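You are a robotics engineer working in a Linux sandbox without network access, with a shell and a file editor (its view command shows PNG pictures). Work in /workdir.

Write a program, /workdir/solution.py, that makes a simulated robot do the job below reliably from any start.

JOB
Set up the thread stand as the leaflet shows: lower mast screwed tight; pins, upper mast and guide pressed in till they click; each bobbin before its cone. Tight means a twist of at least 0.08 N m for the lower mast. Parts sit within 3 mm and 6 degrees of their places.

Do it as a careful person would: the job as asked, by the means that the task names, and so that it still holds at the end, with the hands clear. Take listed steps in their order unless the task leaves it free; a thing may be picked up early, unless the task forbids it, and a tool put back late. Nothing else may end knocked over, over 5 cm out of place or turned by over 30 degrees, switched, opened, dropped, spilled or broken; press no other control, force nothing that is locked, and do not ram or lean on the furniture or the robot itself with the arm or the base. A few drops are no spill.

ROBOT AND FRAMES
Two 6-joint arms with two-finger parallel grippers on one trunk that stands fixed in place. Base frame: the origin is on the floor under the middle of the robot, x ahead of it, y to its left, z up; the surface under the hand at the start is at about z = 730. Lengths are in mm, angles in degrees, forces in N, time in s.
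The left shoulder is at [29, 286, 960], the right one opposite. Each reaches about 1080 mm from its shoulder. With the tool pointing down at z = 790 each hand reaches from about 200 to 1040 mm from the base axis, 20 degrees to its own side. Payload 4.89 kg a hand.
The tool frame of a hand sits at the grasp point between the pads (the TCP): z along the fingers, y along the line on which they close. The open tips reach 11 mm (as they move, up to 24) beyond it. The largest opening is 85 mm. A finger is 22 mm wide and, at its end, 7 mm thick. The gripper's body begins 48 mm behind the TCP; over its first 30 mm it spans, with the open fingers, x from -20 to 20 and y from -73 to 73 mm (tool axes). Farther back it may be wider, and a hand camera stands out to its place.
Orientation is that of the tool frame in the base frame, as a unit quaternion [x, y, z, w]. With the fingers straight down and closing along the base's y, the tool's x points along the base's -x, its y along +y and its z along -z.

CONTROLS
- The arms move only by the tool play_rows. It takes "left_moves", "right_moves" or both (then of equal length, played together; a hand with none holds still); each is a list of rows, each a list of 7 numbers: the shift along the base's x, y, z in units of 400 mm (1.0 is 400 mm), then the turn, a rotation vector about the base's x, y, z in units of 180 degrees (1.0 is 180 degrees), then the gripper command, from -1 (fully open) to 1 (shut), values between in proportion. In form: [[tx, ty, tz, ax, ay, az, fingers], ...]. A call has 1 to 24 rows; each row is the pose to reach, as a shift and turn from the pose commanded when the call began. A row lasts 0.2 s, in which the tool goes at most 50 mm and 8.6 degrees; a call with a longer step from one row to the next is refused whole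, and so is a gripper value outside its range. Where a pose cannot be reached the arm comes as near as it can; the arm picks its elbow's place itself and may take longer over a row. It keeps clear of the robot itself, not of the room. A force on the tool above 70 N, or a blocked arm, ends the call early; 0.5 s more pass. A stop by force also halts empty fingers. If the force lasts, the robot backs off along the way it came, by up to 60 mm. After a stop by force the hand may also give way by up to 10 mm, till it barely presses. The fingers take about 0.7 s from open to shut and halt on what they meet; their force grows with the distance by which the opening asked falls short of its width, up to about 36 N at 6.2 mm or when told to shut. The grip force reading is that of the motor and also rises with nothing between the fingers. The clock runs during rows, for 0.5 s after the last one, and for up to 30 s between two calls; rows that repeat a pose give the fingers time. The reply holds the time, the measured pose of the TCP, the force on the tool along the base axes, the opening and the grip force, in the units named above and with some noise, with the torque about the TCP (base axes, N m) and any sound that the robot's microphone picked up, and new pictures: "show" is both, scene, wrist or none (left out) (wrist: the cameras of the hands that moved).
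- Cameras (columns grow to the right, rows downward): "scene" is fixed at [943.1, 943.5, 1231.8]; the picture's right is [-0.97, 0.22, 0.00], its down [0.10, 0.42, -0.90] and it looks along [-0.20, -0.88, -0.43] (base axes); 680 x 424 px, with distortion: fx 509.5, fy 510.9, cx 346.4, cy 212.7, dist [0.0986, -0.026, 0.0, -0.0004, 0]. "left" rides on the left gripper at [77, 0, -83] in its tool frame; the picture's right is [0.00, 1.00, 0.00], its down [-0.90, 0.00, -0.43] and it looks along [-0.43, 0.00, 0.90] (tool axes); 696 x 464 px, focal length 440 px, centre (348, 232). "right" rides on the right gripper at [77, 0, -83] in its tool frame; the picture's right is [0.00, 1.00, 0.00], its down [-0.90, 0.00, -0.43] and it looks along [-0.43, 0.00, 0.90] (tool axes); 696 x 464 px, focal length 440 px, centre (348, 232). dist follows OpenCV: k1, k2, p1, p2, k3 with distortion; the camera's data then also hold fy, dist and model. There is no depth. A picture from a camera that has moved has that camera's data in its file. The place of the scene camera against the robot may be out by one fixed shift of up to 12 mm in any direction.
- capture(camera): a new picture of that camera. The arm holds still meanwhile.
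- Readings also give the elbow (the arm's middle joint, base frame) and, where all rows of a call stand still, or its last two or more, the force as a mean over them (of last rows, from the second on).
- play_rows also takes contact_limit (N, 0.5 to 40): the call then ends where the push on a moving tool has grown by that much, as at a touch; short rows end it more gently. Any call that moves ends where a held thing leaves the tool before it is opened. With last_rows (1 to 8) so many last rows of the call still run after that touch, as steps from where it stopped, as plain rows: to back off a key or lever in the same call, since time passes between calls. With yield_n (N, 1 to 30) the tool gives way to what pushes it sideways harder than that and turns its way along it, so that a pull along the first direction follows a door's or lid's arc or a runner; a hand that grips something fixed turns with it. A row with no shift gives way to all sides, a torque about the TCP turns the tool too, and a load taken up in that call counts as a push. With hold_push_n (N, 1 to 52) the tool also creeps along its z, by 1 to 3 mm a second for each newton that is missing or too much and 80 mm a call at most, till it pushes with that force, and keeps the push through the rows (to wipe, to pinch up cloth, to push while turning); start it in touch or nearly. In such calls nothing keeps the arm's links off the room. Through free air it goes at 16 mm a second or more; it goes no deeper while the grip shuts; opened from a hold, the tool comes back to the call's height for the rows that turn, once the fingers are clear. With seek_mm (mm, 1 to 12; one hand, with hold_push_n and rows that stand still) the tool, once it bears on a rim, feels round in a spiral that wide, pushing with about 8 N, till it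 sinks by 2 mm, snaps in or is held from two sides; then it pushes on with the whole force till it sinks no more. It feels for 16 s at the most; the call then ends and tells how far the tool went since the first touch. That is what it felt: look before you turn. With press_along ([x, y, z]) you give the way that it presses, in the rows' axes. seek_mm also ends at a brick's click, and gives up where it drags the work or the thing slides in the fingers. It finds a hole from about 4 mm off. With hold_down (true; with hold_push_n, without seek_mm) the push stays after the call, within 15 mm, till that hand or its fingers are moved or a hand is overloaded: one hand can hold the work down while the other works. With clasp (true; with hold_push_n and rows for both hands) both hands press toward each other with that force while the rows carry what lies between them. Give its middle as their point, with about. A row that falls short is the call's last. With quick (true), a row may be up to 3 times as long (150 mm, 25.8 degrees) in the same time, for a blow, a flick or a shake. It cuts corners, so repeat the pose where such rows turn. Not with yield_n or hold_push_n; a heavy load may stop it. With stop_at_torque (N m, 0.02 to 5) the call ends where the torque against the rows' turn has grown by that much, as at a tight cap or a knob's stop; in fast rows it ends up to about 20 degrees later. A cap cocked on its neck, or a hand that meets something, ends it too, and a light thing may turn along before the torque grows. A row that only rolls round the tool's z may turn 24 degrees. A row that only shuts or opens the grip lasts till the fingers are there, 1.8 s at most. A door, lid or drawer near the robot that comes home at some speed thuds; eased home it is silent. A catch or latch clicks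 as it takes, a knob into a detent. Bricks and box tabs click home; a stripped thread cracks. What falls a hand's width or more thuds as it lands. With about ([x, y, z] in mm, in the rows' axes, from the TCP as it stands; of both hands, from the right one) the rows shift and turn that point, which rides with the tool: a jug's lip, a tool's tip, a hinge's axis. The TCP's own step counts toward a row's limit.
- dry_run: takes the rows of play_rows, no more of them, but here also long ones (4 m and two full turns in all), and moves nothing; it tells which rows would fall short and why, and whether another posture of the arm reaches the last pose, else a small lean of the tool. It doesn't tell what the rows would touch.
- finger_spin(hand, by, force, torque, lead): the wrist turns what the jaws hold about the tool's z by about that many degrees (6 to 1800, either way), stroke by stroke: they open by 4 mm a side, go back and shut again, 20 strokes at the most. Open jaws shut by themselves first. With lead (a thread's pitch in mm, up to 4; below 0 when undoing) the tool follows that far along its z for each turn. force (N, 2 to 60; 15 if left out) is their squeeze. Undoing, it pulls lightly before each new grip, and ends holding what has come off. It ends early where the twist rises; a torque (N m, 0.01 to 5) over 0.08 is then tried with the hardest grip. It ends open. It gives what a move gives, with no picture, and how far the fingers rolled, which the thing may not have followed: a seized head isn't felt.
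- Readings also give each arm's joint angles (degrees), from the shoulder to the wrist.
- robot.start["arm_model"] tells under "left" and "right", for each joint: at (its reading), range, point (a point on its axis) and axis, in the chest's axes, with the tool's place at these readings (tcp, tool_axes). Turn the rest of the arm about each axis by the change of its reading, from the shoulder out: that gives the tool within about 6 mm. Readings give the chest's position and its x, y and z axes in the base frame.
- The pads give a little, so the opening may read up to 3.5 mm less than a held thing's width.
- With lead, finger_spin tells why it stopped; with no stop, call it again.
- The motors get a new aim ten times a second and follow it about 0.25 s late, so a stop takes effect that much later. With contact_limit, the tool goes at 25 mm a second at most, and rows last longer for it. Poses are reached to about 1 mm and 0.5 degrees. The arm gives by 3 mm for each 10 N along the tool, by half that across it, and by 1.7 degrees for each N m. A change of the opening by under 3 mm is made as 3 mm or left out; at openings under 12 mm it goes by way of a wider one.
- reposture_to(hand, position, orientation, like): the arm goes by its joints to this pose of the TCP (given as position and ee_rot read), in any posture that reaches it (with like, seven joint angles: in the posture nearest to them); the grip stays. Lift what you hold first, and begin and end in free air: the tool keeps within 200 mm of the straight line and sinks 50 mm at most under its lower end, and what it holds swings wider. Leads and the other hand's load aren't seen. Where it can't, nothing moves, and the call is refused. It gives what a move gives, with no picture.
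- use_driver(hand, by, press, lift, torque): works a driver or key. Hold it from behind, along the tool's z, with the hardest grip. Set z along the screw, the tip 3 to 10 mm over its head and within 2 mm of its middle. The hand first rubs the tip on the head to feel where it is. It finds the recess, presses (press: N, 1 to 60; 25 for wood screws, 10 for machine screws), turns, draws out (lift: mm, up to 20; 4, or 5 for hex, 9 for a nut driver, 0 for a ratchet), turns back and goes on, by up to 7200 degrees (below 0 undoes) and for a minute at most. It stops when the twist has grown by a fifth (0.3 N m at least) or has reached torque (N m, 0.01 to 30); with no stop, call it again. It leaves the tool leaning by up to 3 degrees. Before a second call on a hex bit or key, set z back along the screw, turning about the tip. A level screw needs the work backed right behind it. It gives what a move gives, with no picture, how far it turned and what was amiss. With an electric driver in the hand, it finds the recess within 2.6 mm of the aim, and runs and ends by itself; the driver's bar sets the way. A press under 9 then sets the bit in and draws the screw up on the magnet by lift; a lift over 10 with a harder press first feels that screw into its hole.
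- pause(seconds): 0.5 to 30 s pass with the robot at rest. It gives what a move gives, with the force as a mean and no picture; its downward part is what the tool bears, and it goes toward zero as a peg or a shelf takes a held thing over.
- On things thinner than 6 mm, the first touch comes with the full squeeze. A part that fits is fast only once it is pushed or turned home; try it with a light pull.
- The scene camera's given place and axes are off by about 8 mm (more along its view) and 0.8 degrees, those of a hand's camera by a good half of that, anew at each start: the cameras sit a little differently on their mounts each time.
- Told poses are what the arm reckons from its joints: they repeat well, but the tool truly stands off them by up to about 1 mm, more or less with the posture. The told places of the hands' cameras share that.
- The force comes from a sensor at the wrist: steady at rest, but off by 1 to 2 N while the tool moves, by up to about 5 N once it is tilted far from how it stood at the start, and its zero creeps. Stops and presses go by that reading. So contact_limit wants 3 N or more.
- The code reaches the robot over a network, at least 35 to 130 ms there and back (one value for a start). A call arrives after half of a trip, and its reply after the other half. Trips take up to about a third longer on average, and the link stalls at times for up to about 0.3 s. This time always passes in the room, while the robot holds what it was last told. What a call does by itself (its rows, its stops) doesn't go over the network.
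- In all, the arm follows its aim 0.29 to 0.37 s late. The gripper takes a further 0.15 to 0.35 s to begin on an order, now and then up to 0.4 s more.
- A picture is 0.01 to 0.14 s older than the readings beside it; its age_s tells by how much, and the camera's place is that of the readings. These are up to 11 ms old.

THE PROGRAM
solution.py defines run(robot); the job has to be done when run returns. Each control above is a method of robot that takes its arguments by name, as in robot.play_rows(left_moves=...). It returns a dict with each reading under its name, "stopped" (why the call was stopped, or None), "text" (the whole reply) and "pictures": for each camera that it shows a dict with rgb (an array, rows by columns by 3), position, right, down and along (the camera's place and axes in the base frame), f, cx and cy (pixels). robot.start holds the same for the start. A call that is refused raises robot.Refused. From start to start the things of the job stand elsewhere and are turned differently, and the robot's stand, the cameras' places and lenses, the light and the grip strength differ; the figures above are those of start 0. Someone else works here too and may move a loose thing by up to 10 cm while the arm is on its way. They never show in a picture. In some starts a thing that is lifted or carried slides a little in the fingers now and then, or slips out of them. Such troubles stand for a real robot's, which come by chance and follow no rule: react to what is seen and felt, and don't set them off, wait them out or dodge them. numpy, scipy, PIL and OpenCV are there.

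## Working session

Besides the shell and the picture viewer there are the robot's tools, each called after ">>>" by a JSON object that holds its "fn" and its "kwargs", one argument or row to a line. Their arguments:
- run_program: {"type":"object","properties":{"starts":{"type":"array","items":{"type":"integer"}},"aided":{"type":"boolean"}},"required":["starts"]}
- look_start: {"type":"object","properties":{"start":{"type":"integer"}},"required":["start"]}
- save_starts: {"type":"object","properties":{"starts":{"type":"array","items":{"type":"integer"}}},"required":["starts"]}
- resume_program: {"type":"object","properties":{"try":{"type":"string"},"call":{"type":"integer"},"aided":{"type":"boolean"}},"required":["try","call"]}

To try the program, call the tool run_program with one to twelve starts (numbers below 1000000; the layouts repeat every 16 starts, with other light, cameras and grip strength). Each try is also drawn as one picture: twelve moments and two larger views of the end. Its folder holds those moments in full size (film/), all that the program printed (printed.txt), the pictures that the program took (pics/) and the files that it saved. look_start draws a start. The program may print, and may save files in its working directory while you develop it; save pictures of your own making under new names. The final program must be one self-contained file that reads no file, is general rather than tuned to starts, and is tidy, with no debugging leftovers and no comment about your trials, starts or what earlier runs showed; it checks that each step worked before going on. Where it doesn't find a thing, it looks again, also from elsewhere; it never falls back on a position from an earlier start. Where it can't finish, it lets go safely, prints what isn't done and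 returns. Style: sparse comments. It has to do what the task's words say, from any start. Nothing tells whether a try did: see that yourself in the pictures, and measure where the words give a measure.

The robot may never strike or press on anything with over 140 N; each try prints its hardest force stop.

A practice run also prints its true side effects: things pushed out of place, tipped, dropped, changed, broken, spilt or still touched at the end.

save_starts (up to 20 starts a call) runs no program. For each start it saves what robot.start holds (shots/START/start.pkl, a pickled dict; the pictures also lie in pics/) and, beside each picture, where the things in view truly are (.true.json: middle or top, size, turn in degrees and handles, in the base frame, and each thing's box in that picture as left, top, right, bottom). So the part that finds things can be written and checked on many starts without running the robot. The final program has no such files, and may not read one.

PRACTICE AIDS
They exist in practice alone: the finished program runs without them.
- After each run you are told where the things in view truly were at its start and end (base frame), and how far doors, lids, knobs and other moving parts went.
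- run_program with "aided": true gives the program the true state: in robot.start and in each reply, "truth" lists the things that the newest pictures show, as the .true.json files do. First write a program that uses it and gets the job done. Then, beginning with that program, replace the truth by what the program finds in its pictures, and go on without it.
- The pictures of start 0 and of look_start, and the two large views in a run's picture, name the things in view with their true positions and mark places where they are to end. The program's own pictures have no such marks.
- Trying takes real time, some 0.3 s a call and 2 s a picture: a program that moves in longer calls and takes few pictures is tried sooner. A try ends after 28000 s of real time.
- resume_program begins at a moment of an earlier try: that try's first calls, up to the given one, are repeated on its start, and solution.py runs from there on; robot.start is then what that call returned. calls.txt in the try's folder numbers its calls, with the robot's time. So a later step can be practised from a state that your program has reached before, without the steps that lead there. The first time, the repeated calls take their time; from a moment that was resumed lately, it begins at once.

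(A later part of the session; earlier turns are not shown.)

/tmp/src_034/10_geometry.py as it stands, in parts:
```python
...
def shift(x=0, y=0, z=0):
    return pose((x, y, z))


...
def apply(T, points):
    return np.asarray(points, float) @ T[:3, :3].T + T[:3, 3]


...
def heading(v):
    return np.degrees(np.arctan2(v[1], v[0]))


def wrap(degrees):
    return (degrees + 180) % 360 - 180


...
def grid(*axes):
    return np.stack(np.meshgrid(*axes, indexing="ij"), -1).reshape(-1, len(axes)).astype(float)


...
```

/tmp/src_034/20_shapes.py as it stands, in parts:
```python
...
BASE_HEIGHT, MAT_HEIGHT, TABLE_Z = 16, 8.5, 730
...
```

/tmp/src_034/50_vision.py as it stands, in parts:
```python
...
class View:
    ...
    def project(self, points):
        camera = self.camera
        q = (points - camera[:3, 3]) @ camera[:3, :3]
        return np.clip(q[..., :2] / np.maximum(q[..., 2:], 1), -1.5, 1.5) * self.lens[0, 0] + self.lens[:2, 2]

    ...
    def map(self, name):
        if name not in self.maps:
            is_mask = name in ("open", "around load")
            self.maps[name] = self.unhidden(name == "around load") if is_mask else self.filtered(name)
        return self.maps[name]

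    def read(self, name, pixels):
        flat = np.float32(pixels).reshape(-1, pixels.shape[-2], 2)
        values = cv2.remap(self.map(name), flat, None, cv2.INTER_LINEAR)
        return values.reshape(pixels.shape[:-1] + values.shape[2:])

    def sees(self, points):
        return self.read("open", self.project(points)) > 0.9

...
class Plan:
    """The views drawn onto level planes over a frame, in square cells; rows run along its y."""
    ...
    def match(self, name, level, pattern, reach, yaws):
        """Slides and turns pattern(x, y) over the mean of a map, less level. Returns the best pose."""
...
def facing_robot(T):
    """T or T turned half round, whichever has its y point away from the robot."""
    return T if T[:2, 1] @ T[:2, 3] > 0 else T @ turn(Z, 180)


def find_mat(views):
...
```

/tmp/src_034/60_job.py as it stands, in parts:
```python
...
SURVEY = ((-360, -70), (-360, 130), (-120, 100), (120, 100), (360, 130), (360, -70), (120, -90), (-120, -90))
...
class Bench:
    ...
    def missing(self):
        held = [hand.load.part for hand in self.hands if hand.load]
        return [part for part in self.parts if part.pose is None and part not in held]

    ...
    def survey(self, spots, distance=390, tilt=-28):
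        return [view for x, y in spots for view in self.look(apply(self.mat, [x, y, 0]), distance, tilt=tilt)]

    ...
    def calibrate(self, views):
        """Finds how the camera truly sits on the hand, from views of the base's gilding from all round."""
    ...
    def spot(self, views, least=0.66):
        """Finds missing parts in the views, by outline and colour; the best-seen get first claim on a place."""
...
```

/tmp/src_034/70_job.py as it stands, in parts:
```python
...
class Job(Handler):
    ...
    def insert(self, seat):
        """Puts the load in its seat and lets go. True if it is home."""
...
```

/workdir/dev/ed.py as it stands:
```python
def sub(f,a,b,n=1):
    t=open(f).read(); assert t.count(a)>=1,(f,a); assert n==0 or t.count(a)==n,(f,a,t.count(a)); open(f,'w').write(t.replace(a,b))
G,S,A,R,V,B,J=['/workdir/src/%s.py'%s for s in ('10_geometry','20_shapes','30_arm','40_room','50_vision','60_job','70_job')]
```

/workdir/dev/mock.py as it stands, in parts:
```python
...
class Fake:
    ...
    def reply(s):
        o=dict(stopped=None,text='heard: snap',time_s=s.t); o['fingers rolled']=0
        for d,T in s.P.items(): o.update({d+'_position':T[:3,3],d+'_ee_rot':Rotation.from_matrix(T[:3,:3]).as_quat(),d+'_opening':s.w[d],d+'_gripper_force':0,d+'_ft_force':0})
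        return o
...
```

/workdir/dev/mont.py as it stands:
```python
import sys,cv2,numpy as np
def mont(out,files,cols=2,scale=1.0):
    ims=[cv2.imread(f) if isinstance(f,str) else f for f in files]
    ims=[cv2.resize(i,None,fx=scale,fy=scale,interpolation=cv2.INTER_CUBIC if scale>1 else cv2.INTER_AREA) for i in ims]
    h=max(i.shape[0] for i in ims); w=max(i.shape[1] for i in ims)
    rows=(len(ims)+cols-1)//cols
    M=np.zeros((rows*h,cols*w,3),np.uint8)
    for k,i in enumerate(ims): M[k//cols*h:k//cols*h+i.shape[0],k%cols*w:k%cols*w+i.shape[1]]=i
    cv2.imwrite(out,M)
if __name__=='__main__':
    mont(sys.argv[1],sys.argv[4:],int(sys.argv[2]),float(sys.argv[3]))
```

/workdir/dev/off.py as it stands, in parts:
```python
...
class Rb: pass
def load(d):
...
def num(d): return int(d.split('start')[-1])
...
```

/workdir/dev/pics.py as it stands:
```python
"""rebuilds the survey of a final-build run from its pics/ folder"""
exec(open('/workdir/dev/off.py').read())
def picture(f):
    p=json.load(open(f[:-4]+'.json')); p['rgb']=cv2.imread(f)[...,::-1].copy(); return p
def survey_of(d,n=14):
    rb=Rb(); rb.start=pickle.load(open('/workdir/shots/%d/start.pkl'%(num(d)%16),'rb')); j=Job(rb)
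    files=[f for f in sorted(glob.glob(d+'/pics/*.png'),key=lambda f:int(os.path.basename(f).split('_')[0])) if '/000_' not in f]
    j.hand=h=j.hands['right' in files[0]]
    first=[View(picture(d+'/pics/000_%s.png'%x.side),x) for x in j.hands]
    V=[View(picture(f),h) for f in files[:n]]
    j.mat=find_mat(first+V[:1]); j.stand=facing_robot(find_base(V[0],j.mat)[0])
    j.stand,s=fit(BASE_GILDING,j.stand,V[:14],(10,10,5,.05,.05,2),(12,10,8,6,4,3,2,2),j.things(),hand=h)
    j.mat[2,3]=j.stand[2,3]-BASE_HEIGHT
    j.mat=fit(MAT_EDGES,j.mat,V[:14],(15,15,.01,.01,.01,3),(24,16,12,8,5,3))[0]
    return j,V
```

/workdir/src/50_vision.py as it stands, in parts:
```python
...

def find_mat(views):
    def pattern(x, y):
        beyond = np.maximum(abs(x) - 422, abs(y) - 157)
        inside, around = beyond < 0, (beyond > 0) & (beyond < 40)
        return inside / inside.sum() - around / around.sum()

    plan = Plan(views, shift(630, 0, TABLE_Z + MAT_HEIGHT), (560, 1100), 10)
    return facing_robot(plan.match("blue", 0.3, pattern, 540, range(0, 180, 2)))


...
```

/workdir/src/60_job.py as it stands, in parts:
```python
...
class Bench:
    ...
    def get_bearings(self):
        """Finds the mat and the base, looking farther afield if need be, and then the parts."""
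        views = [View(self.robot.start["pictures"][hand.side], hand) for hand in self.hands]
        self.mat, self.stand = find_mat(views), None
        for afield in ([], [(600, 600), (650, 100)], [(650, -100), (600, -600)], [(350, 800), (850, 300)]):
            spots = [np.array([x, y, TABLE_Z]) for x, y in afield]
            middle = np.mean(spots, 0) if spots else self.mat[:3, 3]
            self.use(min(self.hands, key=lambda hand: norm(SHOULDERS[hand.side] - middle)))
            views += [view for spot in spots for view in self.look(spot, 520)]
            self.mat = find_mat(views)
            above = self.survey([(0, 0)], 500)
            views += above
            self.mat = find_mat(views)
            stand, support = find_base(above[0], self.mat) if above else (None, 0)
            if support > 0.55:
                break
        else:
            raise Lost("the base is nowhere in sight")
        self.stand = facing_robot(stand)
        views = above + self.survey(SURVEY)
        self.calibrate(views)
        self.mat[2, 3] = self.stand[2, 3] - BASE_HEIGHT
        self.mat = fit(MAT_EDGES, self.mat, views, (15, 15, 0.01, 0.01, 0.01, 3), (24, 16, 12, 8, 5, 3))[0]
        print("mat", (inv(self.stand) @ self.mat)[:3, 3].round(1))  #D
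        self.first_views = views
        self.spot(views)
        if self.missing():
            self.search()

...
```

```bash
cd /workdir && export OMP_NUM_THREADS=1 && cat > /tmp/t.py <<'EOF'
exec(open("/workdir/dev/pics.py").read())
d='runs/035_start206'
j,V=survey_of(d)
first=[View(picture(d+'/pics/000_%s.png'%x.side),x) for x in j.hands]
for W in (first,first+V[:1],first+V[:3],first+V[:9],first+V): M=find_mat(W); print(len(W),M[:3,3],heading(M[:3,0]))
ims=[]
for v in first+V[:1]: ims+=[v.picture['rgb'][...,::-1],cv2.cvtColor(np.uint8(255*v.map('blue')*v.map('open')),cv2.COLOR_GRAY2BGR)]
mont('pics/a.png',ims,2,0.8)
EOF
python3 /tmp/t.py
```

```text
2 [450.  380.  738.5] -90.00000000000003
3 [450.  380.  738.5] -90.00000000000003
5 [450.  550.  738.5] -90.00000000000003
11 [450.  550.  738.5] -90.00000000000003
16 [450.  550.  738.5] -90.00000000000003
```

View /workdir/pics/a.png

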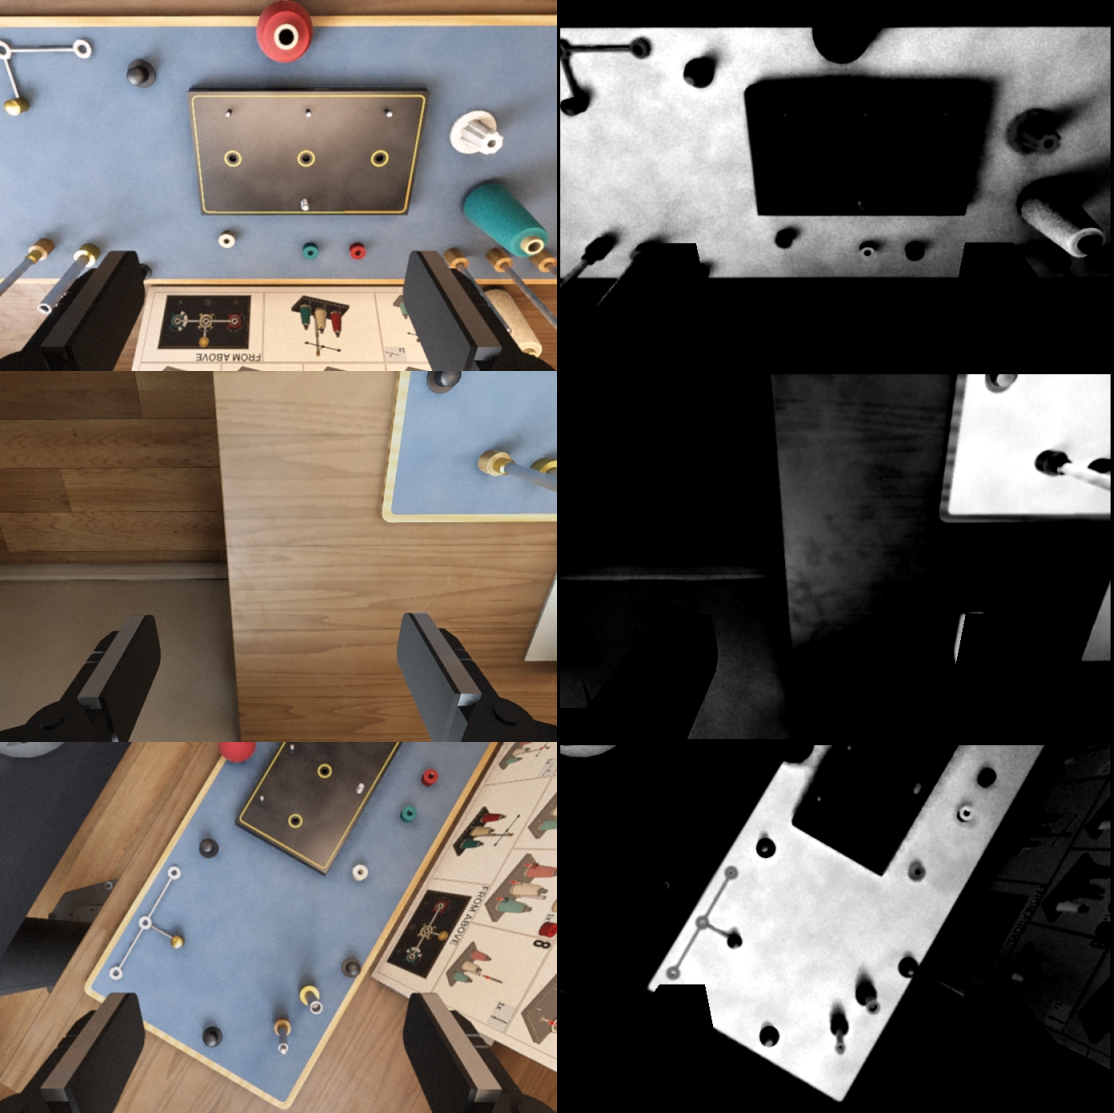

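```bash
cd /workdir && export OMP_NUM_THREADS=1 && cat > /tmp/t.py <<'EOF'
exec(open("/workdir/dev/pics.py").read())
L=pickle.load(open('/workdir/dev/layouts.pkl','rb'))
def fm(views,w,level):
    def pattern(x, y):
        beyond = np.maximum(abs(x) - 422, abs(y) - 157)
        inside, around = beyond < 0, (beyond > 0) & (beyond < 40)
        return inside - w*around
    plan = Plan(views, shift(630, 0, TABLE_Z + MAT_HEIGHT), (560, 1100), 10)
    return facing_robot(plan.match("blue", level, pattern, 540, range(0, 180, 2)))
dirs={}
for d in sorted(glob.glob('runs/0[23]*_start*')):
    if os.path.exists(d+'/pics/000_left.json'): dirs[num(d)]=d
rb=Rb(); rb.start=pickle.load(open('/workdir/shots/0/start.pkl','rb')); j=Job(rb)
OPT=[(2.7,.3),(1,.3),(1,.4),(0.5,.35),(1,.5)]
res=[]
for n,d in sorted(dirs.items())[int(sys.argv[1])::2]:
    first=[View(picture(d+'/pics/000_%s.png'%x.side),x) for x in j.hands]
    files=[f for f in sorted(glob.glob(d+'/pics/*.png'),key=lambda f:int(os.path.basename(f).split('_')[0])) if '/000_' not in f]
    if not files: continue
    above=[View(picture(files[0]),j.hands[0])]
    true=L[n%16]['mat']; row=[]
    for W in (first,first+above):
        for o in OPT:
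            M=fm(W,*o); row.append(norm(M[:2,3]-true[:2,3])+7*abs(wrap(heading(M[:3,0])-heading(true[:3,0]))))
    res.append(row)
    if max(row)>45: print(n,n%16,np.round(row).astype(int),flush=True)
print(len(res),np.round(np.max(res,0)),np.round(np.mean(res,0)))
EOF
python3 /tmp/t.py 0 > /tmp/o0.txt 2>&1 & python3 /tmp/t.py 1 > /tmp/o1.txt 2>&1; wait; cat /tmp/o0.txt /tmp/o1.txt
```

```text
0 0 [ 20  16  16  16  16  83  16 542  16 542]
64 0 [ 52  52  59  59 139  12  12  26  26  26]
81 1 [  42 1023 1009 1009 1009    4    4    4    4  787]
99 3 [ 9  9  9  9  9 81 81 81 81 95]
110 14 [ 234 1027 1027 1034 1013  214    3    3   27    3]
206 14 [ 170  170 1020 1034 1041  170    3    3    3    3]
208 0 [62 62 62 62 62 38 38 38 38 55]
26 [ 234. 1027. 1027. 1034. 1041.  214.   81.  542.   81.  787.] [ 30.  99. 131. 132. 135.  30.  13.  34.  15.  66.]
74 10 [142  50 132  50 132  22  22  22  22 135]
83 3 [19 19  9  9 60 10  9  9  9  9]
109 13 [ 12  12  12  12  12  12  12  12  12 540]
113 1 [1031 1016 1016 1016 1016   16    8    8    8    8]
115 3 [10 10 10 10 10 10 10 25 25 67]
120 8 [64 14 14 14 14 56 56 56 56 70]
211 3 [27 19 19 19 19 19 19 19 19 74]
24 [1031. 1016. 1016. 1016. 1016.   56.   56.   56.   56.  540.] [64. 57. 58. 55. 61. 13. 13. 14. 14. 46.]
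```

```bash
cd /workdir && export OMP_NUM_THREADS=1 && cat > /tmp/t.py <<'EOF'
exec(open("/workdir/dev/pics.py").read())
rb=Rb(); rb.start=pickle.load(open('/workdir/shots/0/start.pkl','rb')); j=Job(rb)
ims=[]
for n in (81,110,113):
    d=sorted(glob.glob('runs/0[23]*_start%d'%n))[-1]
    for x in j.hands:
        v=View(picture(d+'/pics/000_%s.png'%x.side),x)
        ims+=[v.picture['rgb'][...,::-1],cv2.cvtColor(np.uint8(255*v.map('blue')*v.map('open')),cv2.COLOR_GRAY2BGR)]
mont('pics/a.png',ims,4,0.5)
dirs={}
for d in sorted(glob.glob('runs/0[23]*_start*')):
    if os.path.exists(d+'/pics/000_left.json'): dirs[num(d)]=d
L=pickle.load(open('/workdir/dev/layouts.pkl','rb'))
M=[];Tb=[]
for n,d in dirs.items():
    for x in j.hands:
        v=View(picture(d+'/pics/000_%s.png'%x.side),x); r,g,b=cv2.split(np.log(cv2.GaussianBlur(np.float32(v.picture['rgb']),(0,0),.7)+6))
        v.maps['br']=b-r
        mat=L[n%16]['mat']; pts=grid(np.arange(-700,700,10),np.arange(-150,400,10),[0]); P=apply(mat,pts); s=v.sees(P); val=v.read('br',v.project(P))
        ins=(abs(pts[:,0])<410)&(abs(pts[:,1])<150)&(abs(pts[:,0])>140); out=(abs(pts[:,0])>450)&(abs(pts[:,0])<580)
        if (s&ins).sum()>50: M.append(np.median(val[s&ins]))
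        if (s&out).sum()>50: Tb.append(np.percentile(val[s&out],90))
print(np.sort(M).round(2)); print(np.sort(Tb).round(2))
EOF
python3 /tmp/t.py
```

```text
[-0.07 -0.05 -0.03 -0.02 -0.01  0.    0.02  0.02  0.02  0.03  0.05  0.05  0.05  0.06  0.06  0.07  0.07  0.07  0.1   0.11  0.11  0.11  0.12  0.12  0.12  0.12  0.13  0.14
  0.14  0.14  0.14  0.14  0.14  0.15  0.15  0.15  0.16  0.16  0.16  0.16  0.17  0.17  0.17  0.17  0.17  0.17  0.17  0.17  0.18  0.18  0.18  0.18  0.18  0.19  0.19  0.2
  0.21  0.21  0.21  0.21  0.21  0.21  0.22  0.22  0.22  0.22  0.22  0.22  0.23  0.23  0.24  0.25  0.25  0.26  0.26  0.26  0.27  0.27  0.27  0.27  0.27  0.28  0.28  0.28
  0.28  0.29  0.29  0.29  0.3   0.31  0.31  0.31  0.31  0.31  0.32  0.32  0.32  0.32  0.34  0.34  0.35  0.36  0.38  0.41]
[-1.   -0.95 -0.93 -0.92 -0.88 -0.87 -0.87 -0.87 -0.85 -0.85 -0.82 -0.82 -0.8  -0.79 -0.76 -0.76 -0.76 -0.75 -0.75 -0.73 -0.72 -0.69 -0.68 -0.68 -0.66 -0.66 -0.65 -0.64
 -0.63 -0.63 -0.6  -0.55 -0.55 -0.51 -0.5  -0.5  -0.5  -0.49 -0.49 -0.48 -0.46 -0.41 -0.39 -0.39 -0.39 -0.36 -0.34 -0.34 -0.3  -0.29 -0.29 -0.29 -0.29 -0.28 -0.27 -0.25
 -0.24 -0.24 -0.24 -0.23 -0.23 -0.23 -0.22 -0.21 -0.2  -0.19 -0.17 -0.16 -0.16 -0.14 -0.14 -0.14 -0.14 -0.14 -0.14 -0.14 -0.13 -0.12 -0.11 -0.11 -0.09 -0.01]
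```

View /workdir/pics/a.png

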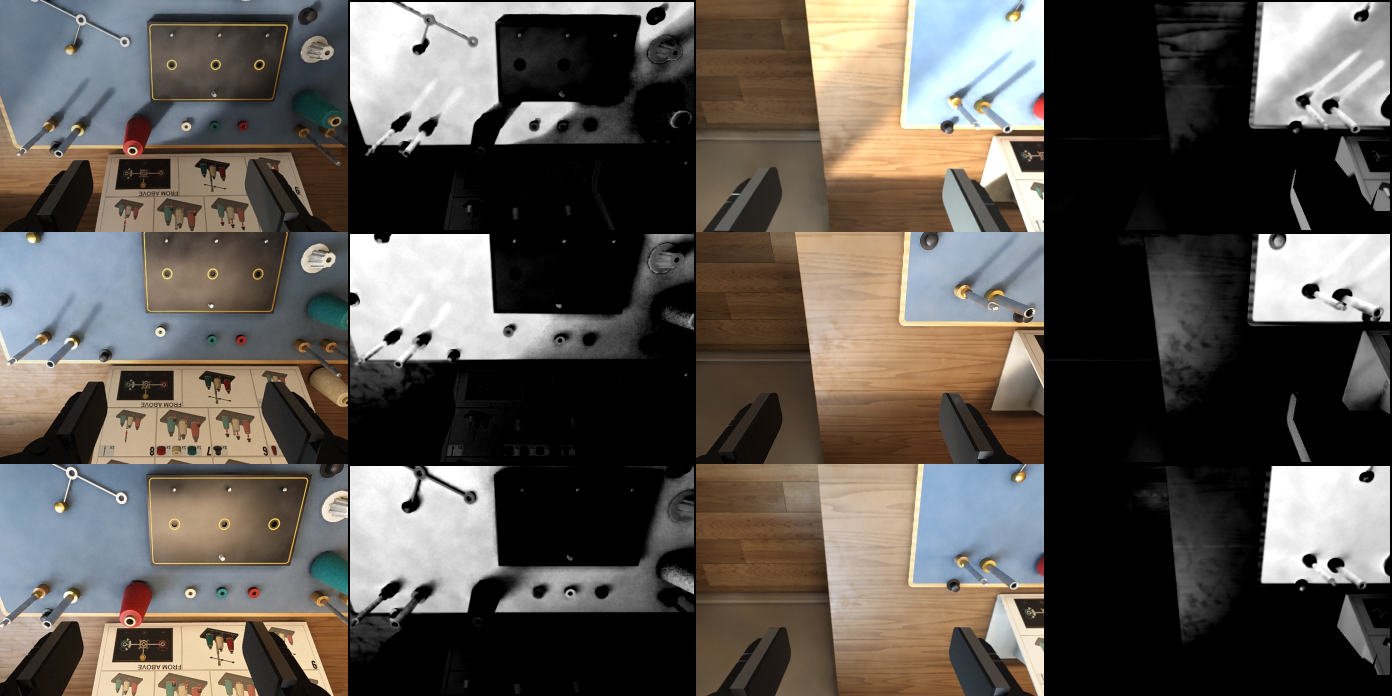

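```bash
cd /workdir && export OMP_NUM_THREADS=1 && cat > /tmp/t.py <<'EOF'
exec(open("/workdir/dev/pics.py").read())
L=pickle.load(open('/workdir/dev/layouts.pkl','rb'))
def fm(views,w,level,hole):
    def pattern(x, y):
        beyond = np.maximum(abs(x) - 422, abs(y) - 157)
        inside, around = beyond < 0, (beyond > 0) & (beyond < 40)
        return inside - w*around - hole*((abs(x)<125)&(abs(y)<100))
    plan = Plan(views, shift(630, 0, TABLE_Z + MAT_HEIGHT), (560, 1100), 10)
    return facing_robot(plan.match("blue", level, pattern, 540, range(0, 180, 2)))
dirs={}
for d in sorted(glob.glob('runs/0[123]*_start*')):
    if os.path.exists(d+'/pics/000_left.json'): dirs[num(d)]=d
rb=Rb(); rb.start=pickle.load(open('/workdir/shots/0/start.pkl','rb')); j=Job(rb)
OPT=[(1,.2,0),(1,.3,1),(1.5,.3,1),(1,.25,1),(2,.3,1.3)]
res=[]
for n,d in sorted(dirs.items())[int(sys.argv[1])::2]:
    first=[View(picture(d+'/pics/000_%s.png'%x.side),x) for x in j.hands]
    files=[f for f in sorted(glob.glob(d+'/pics/*.png'),key=lambda f:int(os.path.basename(f).split('_')[0])) if '/000_' not in f]
    if not files: continue
    above=[View(picture(files[0]),j.hands[0])]
    true=L[n%16]['mat']; row=[]
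    for W in (first,first+above):
        for o in OPT:
            M=fm(W,*o); row.append(norm(M[:2,3]-true[:2,3])+7*abs(wrap(heading(M[:3,0])-heading(true[:3,0]))))
    res.append(row)
    if max(row)>45: print(n,n%16,np.round(row).astype(int),flush=True)
print(len(res),np.round(np.max(res,0)),np.round(np.mean(res,0)))
EOF
python3 /tmp/t.py 0 > /tmp/o0.txt 2>&1 & python3 /tmp/t.py 1 > /tmp/o1.txt 2>&1; wait; cat /tmp/o0.txt /tmp/o1.txt
```

```text
74 10 [109  50  50  50  50  22  13  13  13  13]
120 8 [15 15 15 15 15 56 14 14 14 14]
34 [109.  50.  50.  50.  50.  56.  27.  27.  27.  27.] [17. 13. 13. 13. 14. 13. 11. 11. 11. 11.]
1 1 [40 40 54 32 54 18 18 18 18 18]
64 0 [52 12 12 12 12 12 12 12 12 12]
99 3 [ 9  9  9  9  9 67  9  9  9  9]
110 14 [214   3   3   3   3   3  12  12  12  12]
208 0 [62 26 50 26 50 38 12 12 12 12]
31 [214.  40.  54.  32.  54.  67.  26.  26.  26.  26.] [22. 11. 12. 11. 12. 12.  9.  9.  9.  9.]
```

```bash
cd /workdir && export OMP_NUM_THREADS=1 && cat > /tmp/e.py <<'EOF'
import sys; sys.path.insert(0,'dev')
from ed import *
sub(V,'''def find_mat(views):
    def pattern(x, y):
        beyond = np.maximum(abs(x) - 422, abs(y) - 157)
        inside, around = beyond < 0, (beyond > 0) & (beyond < 40)
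        return inside / inside.sum() - around / around.sum()
''','''def find_mat(views):
    """The mat is blue up to its rim; its middle, which the base may cover, doesn't count."""
    def pattern(x, y):
        outside = np.maximum(abs(x) - 422, abs(y) - 157)
        return np.select([(abs(x) < 125) & (abs(y) < 100), outside < 0, outside < 40], [0, 1, -1])
''')
sub(B,'''        views = above + self.survey(SURVEY)
        self.calibrate(views)
''','''        surveyed = self.survey(SURVEY)
        guess, self.mat = self.mat, find_mat(views + surveyed)
        if norm(self.mat[:3, 3] - guess[:3, 3]) > 40:
            surveyed = self.survey(SURVEY)
        views = above + surveyed
        self.calibrate(views)
''')
EOF
python3 /tmp/e.py; cat > /tmp/t.py <<'EOF'
exec(open("/workdir/dev/pics.py").read())
L=pickle.load(open('/workdir/dev/layouts.pkl','rb'))
import io,contextlib,re
for d in sorted(glob.glob('runs/03[45]_start*'))[int(sys.argv[1])::2]:
    j,V=survey_of(d); true=L[num(d)%16]['mat']
    first=[View(picture(d+'/pics/000_%s.png'%x.side),x) for x in j.hands]
    M=find_mat(first+V[:9]); e=lambda M:(inv(true)@M)[:2,3].round()
    j.hand.reply['time_s']=100; o=io.StringIO()
    with contextlib.redirect_stdout(o): j.spot(V)
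    low=sorted((float(b),a) for a,b in re.findall(r'spot ([a-z ]+) (\d\.\d+)',o.getvalue()))[:3]
    print(num(d),e(M),e(j.mat),[p.kind.name for p in j.missing()],low,flush=True)
EOF
python3 /tmp/t.py 0 > /tmp/o0.txt 2>&1 & python3 /tmp/t.py 1 > /tmp/o1.txt 2>&1; wait; cat /tmp/o0.txt /tmp/o1.txt
```

```text
200 [-0. -8.] [ 4. -1.] [] [(0.71, 'cream bobbin'), (0.73, 'red bobbin'), (0.74, 'cream cone')]
202 [-0. -6.] [-1. -2.] [] [(0.75, 'cap'), (0.78, 'teal cone'), (0.79, 'pin')]
204 [-2.  3.] [-0.  1.] [] [(0.79, 'pin'), (0.84, 'upper mast'), (0.85, 'cream cone')]
206 [-1. -1.] [-2. -3.] [] [(0.71, 'cone holder'), (0.76, 'cone holder'), (0.77, 'cone holder')]
208 [-2. -5.] [1. 0.] [] [(0.84, 'cream cone'), (0.85, 'pin'), (0.86, 'cap')]
210 [-0. -0.] [ 2. -1.] [] [(0.77, 'cream bobbin'), (0.78, 'pin'), (0.8, 'cone holder')]
201 [-1. -3.] [-1. -2.] [] [(0.69, 'cream cone'), (0.74, 'cream bobbin'), (0.76, 'red cone')]
203 [-1. -1.] [-2. -1.] [] [(0.8, 'pin'), (0.82, 'pin'), (0.83, 'cone holder')]
205 [-3. -3.] [-3.  2.] [] [(0.71, 'cream cone'), (0.74, 'pin'), (0.75, 'red bobbin')]
207 [-1. -1.] [-1. -1.] ['pin'] [(0.76, 'cream cone'), (0.78, 'red cone'), (0.79, 'cap')]
209 [ 3. -1.] [ 0. -1.] [] [(0.75, 'cream cone'), (0.78, 'cone holder'), (0.78, 'guide')]
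211 [ 1. -6.] [1. 1.] [] [(0.79, 'cone holder'), (0.8, 'cream bobbin'), (0.81, 'cone holder')]
```

>>> {"fn": "save_starts", "kwargs": {
  "starts": [300,301,302,303,304,305,306,307,308,309,310,311,312,313,314,315,318,321,334,337]
}}

```text
shots/300: start.pkl, pics/000_scene.true.json, pics/000_right.true.json, pics/000_left.true.json
shots/301: start.pkl, pics/000_scene.true.json, pics/000_right.true.json, pics/000_left.true.json
shots/302: start.pkl, pics/000_scene.true.json, pics/000_right.true.json, pics/000_left.true.json
shots/303: start.pkl, pics/000_scene.true.json, pics/000_right.true.json, pics/000_left.true.json
shots/304: start.pkl, pics/000_scene.true.json, pics/000_right.true.json, pics/000_left.true.json
shots/305: start.pkl, pics/000_scene.true.json, pics/000_right.true.json, pics/000_left.true.json
shots/306: start.pkl, pics/000_scene.true.json, pics/000_right.true.json, pics/000_left.true.json
shots/307: start.pkl, pics/000_scene.true.json, pics/000_right.true.json, pics/000_left.true.json
shots/308: start.pkl, pics/000_scene.true.json, pics/000_right.true.json, pics/000_left.true.json
shots/309: start.pkl, pics/000_scene.true.json, pics/000_right.true.json, pics/000_left.true.json
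shots/310: start.pkl, pics/000_scene.true.json, pics/000_right.true.json, pics/000_left.true.json
shots/311: start.pkl, pics/000_scene.true.json, pics/000_right.true.json, pics/000_left.true.json
shots/312: start.pkl, pics/000_scene.true.json, pics/000_right.true.json, pics/000_left.true.json
shots/313: start.pkl, pics/000_scene.true.json, pics/000_right.true.json, pics/000_left.true.json
shots/314: start.pkl, pics/000_scene.true.json, pics/000_right.true.json, pics/000_left.true.json
shots/315: start.pkl, pics/000_scene.true.json, pics/000_right.true.json, pics/000_left.true.json
shots/318: start.pkl, pics/000_scene.true.json, pics/000_right.true.json, pics/000_left.true.json
shots/321: start.pkl, pics/000_scene.true.json, pics/000_right.true.json, pics/000_left.true.json
shots/334: start.pkl, pics/000_scene.true.json, pics/000_right.true.json, pics/000_left.true.json
shots/337: start.pkl, pics/000_scene.true.json, pics/000_right.true.json, pics/000_left.true.json
```

```bash
cd /workdir && ls && cat dev/build.sh && md5sum solution.py /tmp/final_034.py && diff -r src /tmp/src_034; wc -l src/*.py solution.py
```

```text
dev
pics
runs
shots
solution.py
src
start0
#!/bin/bash
# with tails: keeps the lines marked #D; without: the final program
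cd /workdir
if [ $# -gt 0 ]; then cat src/*.py "$@" > solution.py; else cat src/*.py | grep -v '#D$' > solution.py; fi
python3 -c "import ast;ast.parse(open('solution.py').read())"
571f6aae42da034a4369c6c21e3a1e62  solution.py
571f6aae42da034a4369c6c21e3a1e62  /tmp/final_034.py
diff -r src/50_vision.py /tmp/src_034/50_vision.py
225d224
<     """The mat is blue up to its rim; its middle, which the base may cover, doesn't count."""
227,228c226,228
<         outside = np.maximum(abs(x) - 422, abs(y) - 157)
<         return np.select([(abs(x) < 125) & (abs(y) < 100), outside < 0, outside < 40], [0, 1, -1])
---
>         beyond = np.maximum(abs(x) - 422, abs(y) - 157)
>         inside, around = beyond < 0, (beyond > 0) & (beyond < 40)
>         return inside / inside.sum() - around / around.sum()
diff -r src/60_job.py /tmp/src_034/60_job.py
177,181c177
<         surveyed = self.survey(SURVEY)
<         guess, self.mat = self.mat, find_mat(views + surveyed)
<         if norm(self.mat[:3, 3] - guess[:3, 3]) > 40:
<             surveyed = self.survey(SURVEY)
<         views = above + surveyed
---
>         views = above + self.survey(SURVEY)
    77 src/10_geometry.py
   241 src/20_shapes.py
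   200 src/30_arm.py
   126 src/40_room.py
   280 src/50_vision.py
   331 src/60_job.py
   570 src/70_job.py
  1797 solution.py
  3622 total
```

```bash
cd /workdir; cat dev/off.py; cat dev/pics.py
```

```text
import sys,glob,pickle,json,os,time
sys.path.insert(0,'/workdir/dev')
from mont import mont
exec(compile(''.join(open(f).read() for f in sorted(glob.glob('/workdir/src/*.py'))),'sol','exec'))
np.set_printoptions(precision=2,suppress=True,linewidth=170)
class Rb: pass
def load(d):
    r=pickle.load(open(d+'/rec.pkl','rb')); rb=Rb(); rb.start=r['start']; j=Job(rb); j.mat=r['mat']; j.stand=r['stand']; H={h.side:h for h in j.hands}
    for h in j.hands: h.mount=r['mounts'][h.side]
    V=[]
    for v in r['views']:
        H[v['side']].opening=v['opening']; w=View(v['picture'],H[v['side']]); w.rec=v; V.append(w)
    for w in V:
        if 'first' in w.rec and not r.get('first'): w.compare(V[w.rec['first']],j.mat)
    last=[o for n,k,o in r['log'] if 'left_position' in o][-1]
    for h in j.hands: h.note(last)
    return j,V,r
def desc(T,side='left'):
    s,ro,*_=posture(side,T[None]); return f"{T[:3,3].round()} yaw {heading(-T[:3,0]):.0f} tilt {np.degrees(np.arcsin(-T[2,0])):.0f} strain {s[0]:.2f} roll {ro[0]:.0f}"
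def draw(view,shape,T,im=None,col=(0,0,255),k=1):
    if im is None: im=cv2.resize(view.picture['rgb'][...,::-1],None,fx=k,fy=k,interpolation=cv2.INTER_CUBIC)
    p,_=shape.outline(apply(inv(T),view.camera[:3,3])); px=(view.project(apply(T,p))+.5)*k-.5
    for x,y in px: cv2.circle(im,(int(round(x)),int(round(y))),1 if k>1 else 0,col,-1)
    return im
def crop(view,point,half=40,k=4,shapes=()):
    im=cv2.resize(view.picture['rgb'][...,::-1],None,fx=k,fy=k,interpolation=cv2.INTER_CUBIC)
    for s,T,c in shapes: draw(view,s,T,im,c,k)
    c=(view.project(np.array(point,float))+.5)*k
    return cv2.getRectSubPix(im,(2*half*k,2*half*k),(float(c[0]),float(c[1])))
def recal(j,V):
    h=V[0].hand
    j.stand,_=fit(BASE_GILDING,j.stand,V,(10,10,5,.05,.05,2),(4,3,2,2),hand=h)
    j.mat=j.stand@shift(0,25,-16)
def truth(start):
    d='/workdir/shots/%d/pics/'%(start%16); seen={}
    for c in ('scene','left','right'):
        for t in json.load(open(d+'000_%s.true.json'%c))['things']: seen[(t['name'],*t['centre'])]=t
    return list(seen.values())
RECS=[d for d in sorted(glob.glob('/workdir/runs/010*'))+sorted(glob.glob('/workdir/runs/008*')) if '47' not in d]
def num(d): return int(d.split('start')[-1])
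def ladder(v,T,r,zs,point,half=39,k=8,rings=()):
    im=cv2.resize(v.picture['rgb'][...,::-1],None,fx=k,fy=k,interpolation=cv2.INTER_CUBIC)
    eye=apply(inv(T),v.camera[:3,3]); near=unit(eye*[1,1,0])
    for z in zs:
        x,y=(v.project(apply(T,z*Z+r*near))+.5)*k-.5
        cv2.circle(im,(int(x),int(y)),2,(0,0,255),-1); cv2.putText(im,str(z),(int(x)+8,int(y)+4),0,.4,(0,255,0),1)
    for rr,z in rings:
        for x,y in (v.project(apply(T,z*Z+rr*SPINS[:,:3,0]))+.5)*k-.5: cv2.circle(im,(int(x),int(y)),1,(255,255,0),-1)
    c=(v.project(np.array(point,float))+.5)*k
    return cv2.getRectSubPix(im,(2*half*k,2*half*k),(float(c[0]),float(c[1])))
def state(j,v):
    j.stand=v.rec['stand']
    for p,(T,s) in zip(j.parts,v.rec['parts']): p.pose,p.seated=T,s
    j.racks=[([STUD,PIN_CUP,MAST_CUP][c],T) for c,T in v.rec['racks']]
    j.hand=v.hand; ld=v.rec['load']; j.hand.load=ld and Load(j.parts[ld[0]],ld[1],ld[2])
def sheet(name,ims,cols):
    ims=ims+[np.zeros_like(ims[0])]*(-len(ims)%cols)
    cv2.imwrite('/workdir/pics/'+name,np.vstack([np.hstack(ims[i:i+cols]) for i in range(0,len(ims),cols)]))
"""rebuilds the survey of a final-build run from its pics/ folder"""
exec(open('/workdir/dev/off.py').read())
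def picture(f):
    p=json.load(open(f[:-4]+'.json')); p['rgb']=cv2.imread(f)[...,::-1].copy(); return p
def survey_of(d,n=14):
    rb=Rb(); rb.start=pickle.load(open('/workdir/shots/%d/start.pkl'%(num(d)%16),'rb')); j=Job(rb)
    files=[f for f in sorted(glob.glob(d+'/pics/*.png'),key=lambda f:int(os.path.basename(f).split('_')[0])) if '/000_' not in f]
    j.hand=h=j.hands['right' in files[0]]
    first=[View(picture(d+'/pics/000_%s.png'%x.side),x) for x in j.hands]
    V=[View(picture(f),h) for f in files[:n]]
    j.mat=find_mat(first+V[:1]); j.stand=facing_robot(find_base(V[0],j.mat)[0])
    j.stand,s=fit(BASE_GILDING,j.stand,V[:14],(10,10,5,.05,.05,2),(12,10,8,6,4,3,2,2),j.things(),hand=h)
    j.mat[2,3]=j.stand[2,3]-BASE_HEIGHT
    j.mat=fit(MAT_EDGES,j.mat,V[:14],(15,15,.01,.01,.01,3),(24,16,12,8,5,3))[0]
    return j,V
```

```bash
cd /workdir && sed -n 195,280p src/50_vision.py; sed -n 160,215p src/60_job.py
```

```text
    def points(self):
        return apply(self.frame, grid(*(np.arange(n) * self.cell - h for n, h in zip(self.size, self.half)), [0]))

    def candidates(self, shape, rests, allowed, count):
        """The poses, each one of the rests slid over the plan, at which the shape's outline from above fits best."""
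        best, which = np.zeros(self.size[::-1], np.float32), np.zeros(self.size[::-1], int)
        for k, rest in enumerate(rests):
            score = np.zeros_like(best)
            points, ways = shape.outline(apply(inv(rest), 3000 * Z))
            points, ways = apply(rest, points), ways @ rest[:3, :3].T
            level = abs(ways[:, 2]) < 0.75
            for (x, y, z), way in zip(points[level], ways[level]):
                i, j = self.PAD + round(y / self.cell), self.PAD + round(x / self.cell)
                a, b = self.edges(4 * round(z / 4))[:, i:i + self.size[1], j:j + self.size[0]]
                twice = 2 * np.arctan2(way[1], way[0])
                cv2.scaleAdd(a, -np.cos(twice) / level.sum(), score, score)
                cv2.scaleAdd(b, -np.sin(twice) / level.sum(), score, score)
            which[score > best], best = k, np.maximum(score, best)
        best *= allowed.reshape(self.size).T
        peaks = np.argwhere((best == cv2.dilate(best, np.ones((11, 11)))) & (best > 0.08))
        peaks = peaks[np.argsort(-best[tuple(peaks.T)])][:count]
        return [self.place((j, i)) @ rests[which[i, j]] for i, j in peaks]


def facing_robot(T):
    """T or T turned half round, whichever has its y point away from the robot."""
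    return T if T[:2, 1] @ T[:2, 3] > 0 else T @ turn(Z, 180)


def find_mat(views):
    """The mat is blue up to its rim; its middle, which the base may cover, doesn't count."""
    def pattern(x, y):
        outside = np.maximum(abs(x) - 422, abs(y) - 157)
        return np.select([(abs(x) < 125) & (abs(y) < 100), outside < 0, outside < 40], [0, 1, -1])

    plan = Plan(views, shift(630, 0, TABLE_Z + MAT_HEIGHT), (560, 1100), 10)
    return facing_robot(plan.match("blue", 0.3, pattern, 540, range(0, 180, 2)))


def find_base(view, mat):
    def pattern(x, y):
        off = np.min([abs(np.maximum(abs(x) - 117.5, abs(y) - 67.5))] + [abs(np.hypot(x - u, y) - 8.25) for u in ROW], 0)
        line, halo = np.exp(-(off / 2.5) ** 2), np.exp(-(off / 9) ** 2)
        return line / line.sum() - halo / halo.sum()

    base = Plan([view], mat @ shift(z=BASE_HEIGHT), (330, 250), 2).match("gilt", 0, pattern, 150, range(-90, 90, 2))
    return fit(BASE_GILDING, base, [view], (10, 10, 10, 1, 1, 3), (8, 6, 4, 3, 2))


def resting(shape, tilt, yaw_step, ground, spin=0):
    """Poses of a shape, spun and then tilted, that touch the height ground, its middle over the origin."""
    T = turn(X, tilt) @ turn(Z, spin) @ shift(*-shape.middle)
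    lowest = min(apply(T @ piece.place, np.c_[0 * piece.radii, side * piece.radii, piece.heights])[:, 2].min()
                 for piece in shape.pieces for side in (-1, 1))
    return [turn(Z, yaw) @ moved(T, (ground - lowest) * Z) for yaw in range(0, 360, yaw_step)]


def propped(kind, yaw_step):
    """Poses of a long part with one end up on something, a list for each slope. The guide has three ends."""
    if kind is GUIDE:
        ways = [[(slope, spin) for spin in (0, 146, -146)] for slope in (10, 25, 42)]
    else:
        ways = [[(kind.lying - slope, 0), (kind.lying + slope, 0)] for slope in (8, 16, 26)]
    return [[T for tilt, spin in way for T in resting(kind.shape, tilt, yaw_step, 0, spin)] for way in ways]


def best_views(kind, T, views, screens=(), share=0.55):
    """The nearest six of the views that show at least this share of a part."""
    body = apply(T, kind.shape.balls[:, :3])
    showing = [view for view in views if view.sees(body).mean() > share
               and np.mean(view.sees(body) & in_sight(body, view.camera[:3, 3], screens)) > share]
    return sorted(showing, key=lambda view: norm(view.camera[:3, 3] - T[:3, 3]))[:6]


def colour_match(kind, T, views, bare):
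    """How well the colour at T, against that of the nearest bare mat, suits this kind: 1 if no kind suits better."""
    bare = bare[np.argsort(norm(bare - T[:3, 3], axis=1))]
    body, colours = apply(T, kind.shape.balls[:, :3]), []
    for view in views:
        own, around = (view.colour(np.vstack([points[view.sees(points)][:300], T[:3, 3]])) for points in (body, bare))
        colours.append(own - around)
    known = [kind.colour] + [other.colour for other, _ in STEPS]
    misfit = np.sum(((np.median(colours, 0) - known) / [0.8, 0.4, 0.5]) ** 2, 1)
    return np.exp(0.25 * (misfit.min() - misfit[0]))


        views = [View(self.robot.start["pictures"][hand.side], hand) for hand in self.hands]
        self.mat, self.stand = find_mat(views), None
        for afield in ([], [(600, 600), (650, 100)], [(650, -100), (600, -600)], [(350, 800), (850, 300)]):
            spots = [np.array([x, y, TABLE_Z]) for x, y in afield]
            middle = np.mean(spots, 0) if spots else self.mat[:3, 3]
            self.use(min(self.hands, key=lambda hand: norm(SHOULDERS[hand.side] - middle)))
            views += [view for spot in spots for view in self.look(spot, 520)]
            self.mat = find_mat(views)
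            above = self.survey([(0, 0)], 500)
            views += above
            self.mat = find_mat(views)
            stand, support = find_base(above[0], self.mat) if above else (None, 0)
            if support > 0.55:
                break
        else:
            raise Lost("the base is nowhere in sight")
        self.stand = facing_robot(stand)
        surveyed = self.survey(SURVEY)
        guess, self.mat = self.mat, find_mat(views + surveyed)
        if norm(self.mat[:3, 3] - guess[:3, 3]) > 40:
            surveyed = self.survey(SURVEY)
        views = above + surveyed
        self.calibrate(views)
        self.mat[2, 3] = self.stand[2, 3] - BASE_HEIGHT
        self.mat = fit(MAT_EDGES, self.mat, views, (15, 15, 0.01, 0.01, 0.01, 3), (24, 16, 12, 8, 5, 3))[0]
        print("mat", (inv(self.stand) @ self.mat)[:3, 3].round(1))  #D
        self.first_views = views
        self.spot(views)
        if self.missing():
            self.search()

    def level(self, kind, T):
        """T set to stand or lie flat on the table, mat or base if it nearly does so, else None."""
        middle = apply(T, kind.shape.middle)
        for tilt in (0, kind.lying):
            if abs(angle(T[:3, 2], Z) - tilt) < (3 if kind.shape.size > 40 else 9):
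                yaw = heading(np.cross(Z, T[:3, 2]) if tilt and kind is not GUIDE else T[:3, 0])
                for top in self.mat[2, 3] + np.array([-MAT_HEIGHT, 0, BASE_HEIGHT]):
                    rest = turn(Z, yaw) @ resting(kind.shape, tilt, 360, top)[0]
                    if abs(apply(rest, kind.shape.middle)[2] - middle[2]) < 2.5:
                        return moved(rest, middle * [1, 1, 0])

    def rack_at(self, T):
        return next((R for _, R in self.racks if T[2, 2] > 0.9 and norm(T[:3, 3] - R[:3, 3]) < 10), None)

    def refit(self, part, T, views, reaches=(5, 4, 3, 2, 2)):
        """A loose part's pose near T by these views, and how well they bear it out."""
        kind, flat, rack = part.kind, self.level(part.kind, T), self.rack_at(T)
        screens = [(shape, S) for shape, S in self.screens(part) if S is not rack]
        shape = LYING_PIN if kind is PIN and T[2, 2] < 0.7 else kind.shape if rack is None else kind.stored
        T, leeway = (T, (3, 3, 3, 5, 5, 5)) if flat is None else (flat, (3, 3, 0.3, 0.1, 0.1, 3))
        return fit(shape, T, views, leeway, reaches, screens, kind.shape.middle[2])

    def guesses(self, plan, kind, fallen):
        """Likely shapes and poses of a part: standing or leaning over an edge and, if asked, lying or propped up."""
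        points = plan.points()
```

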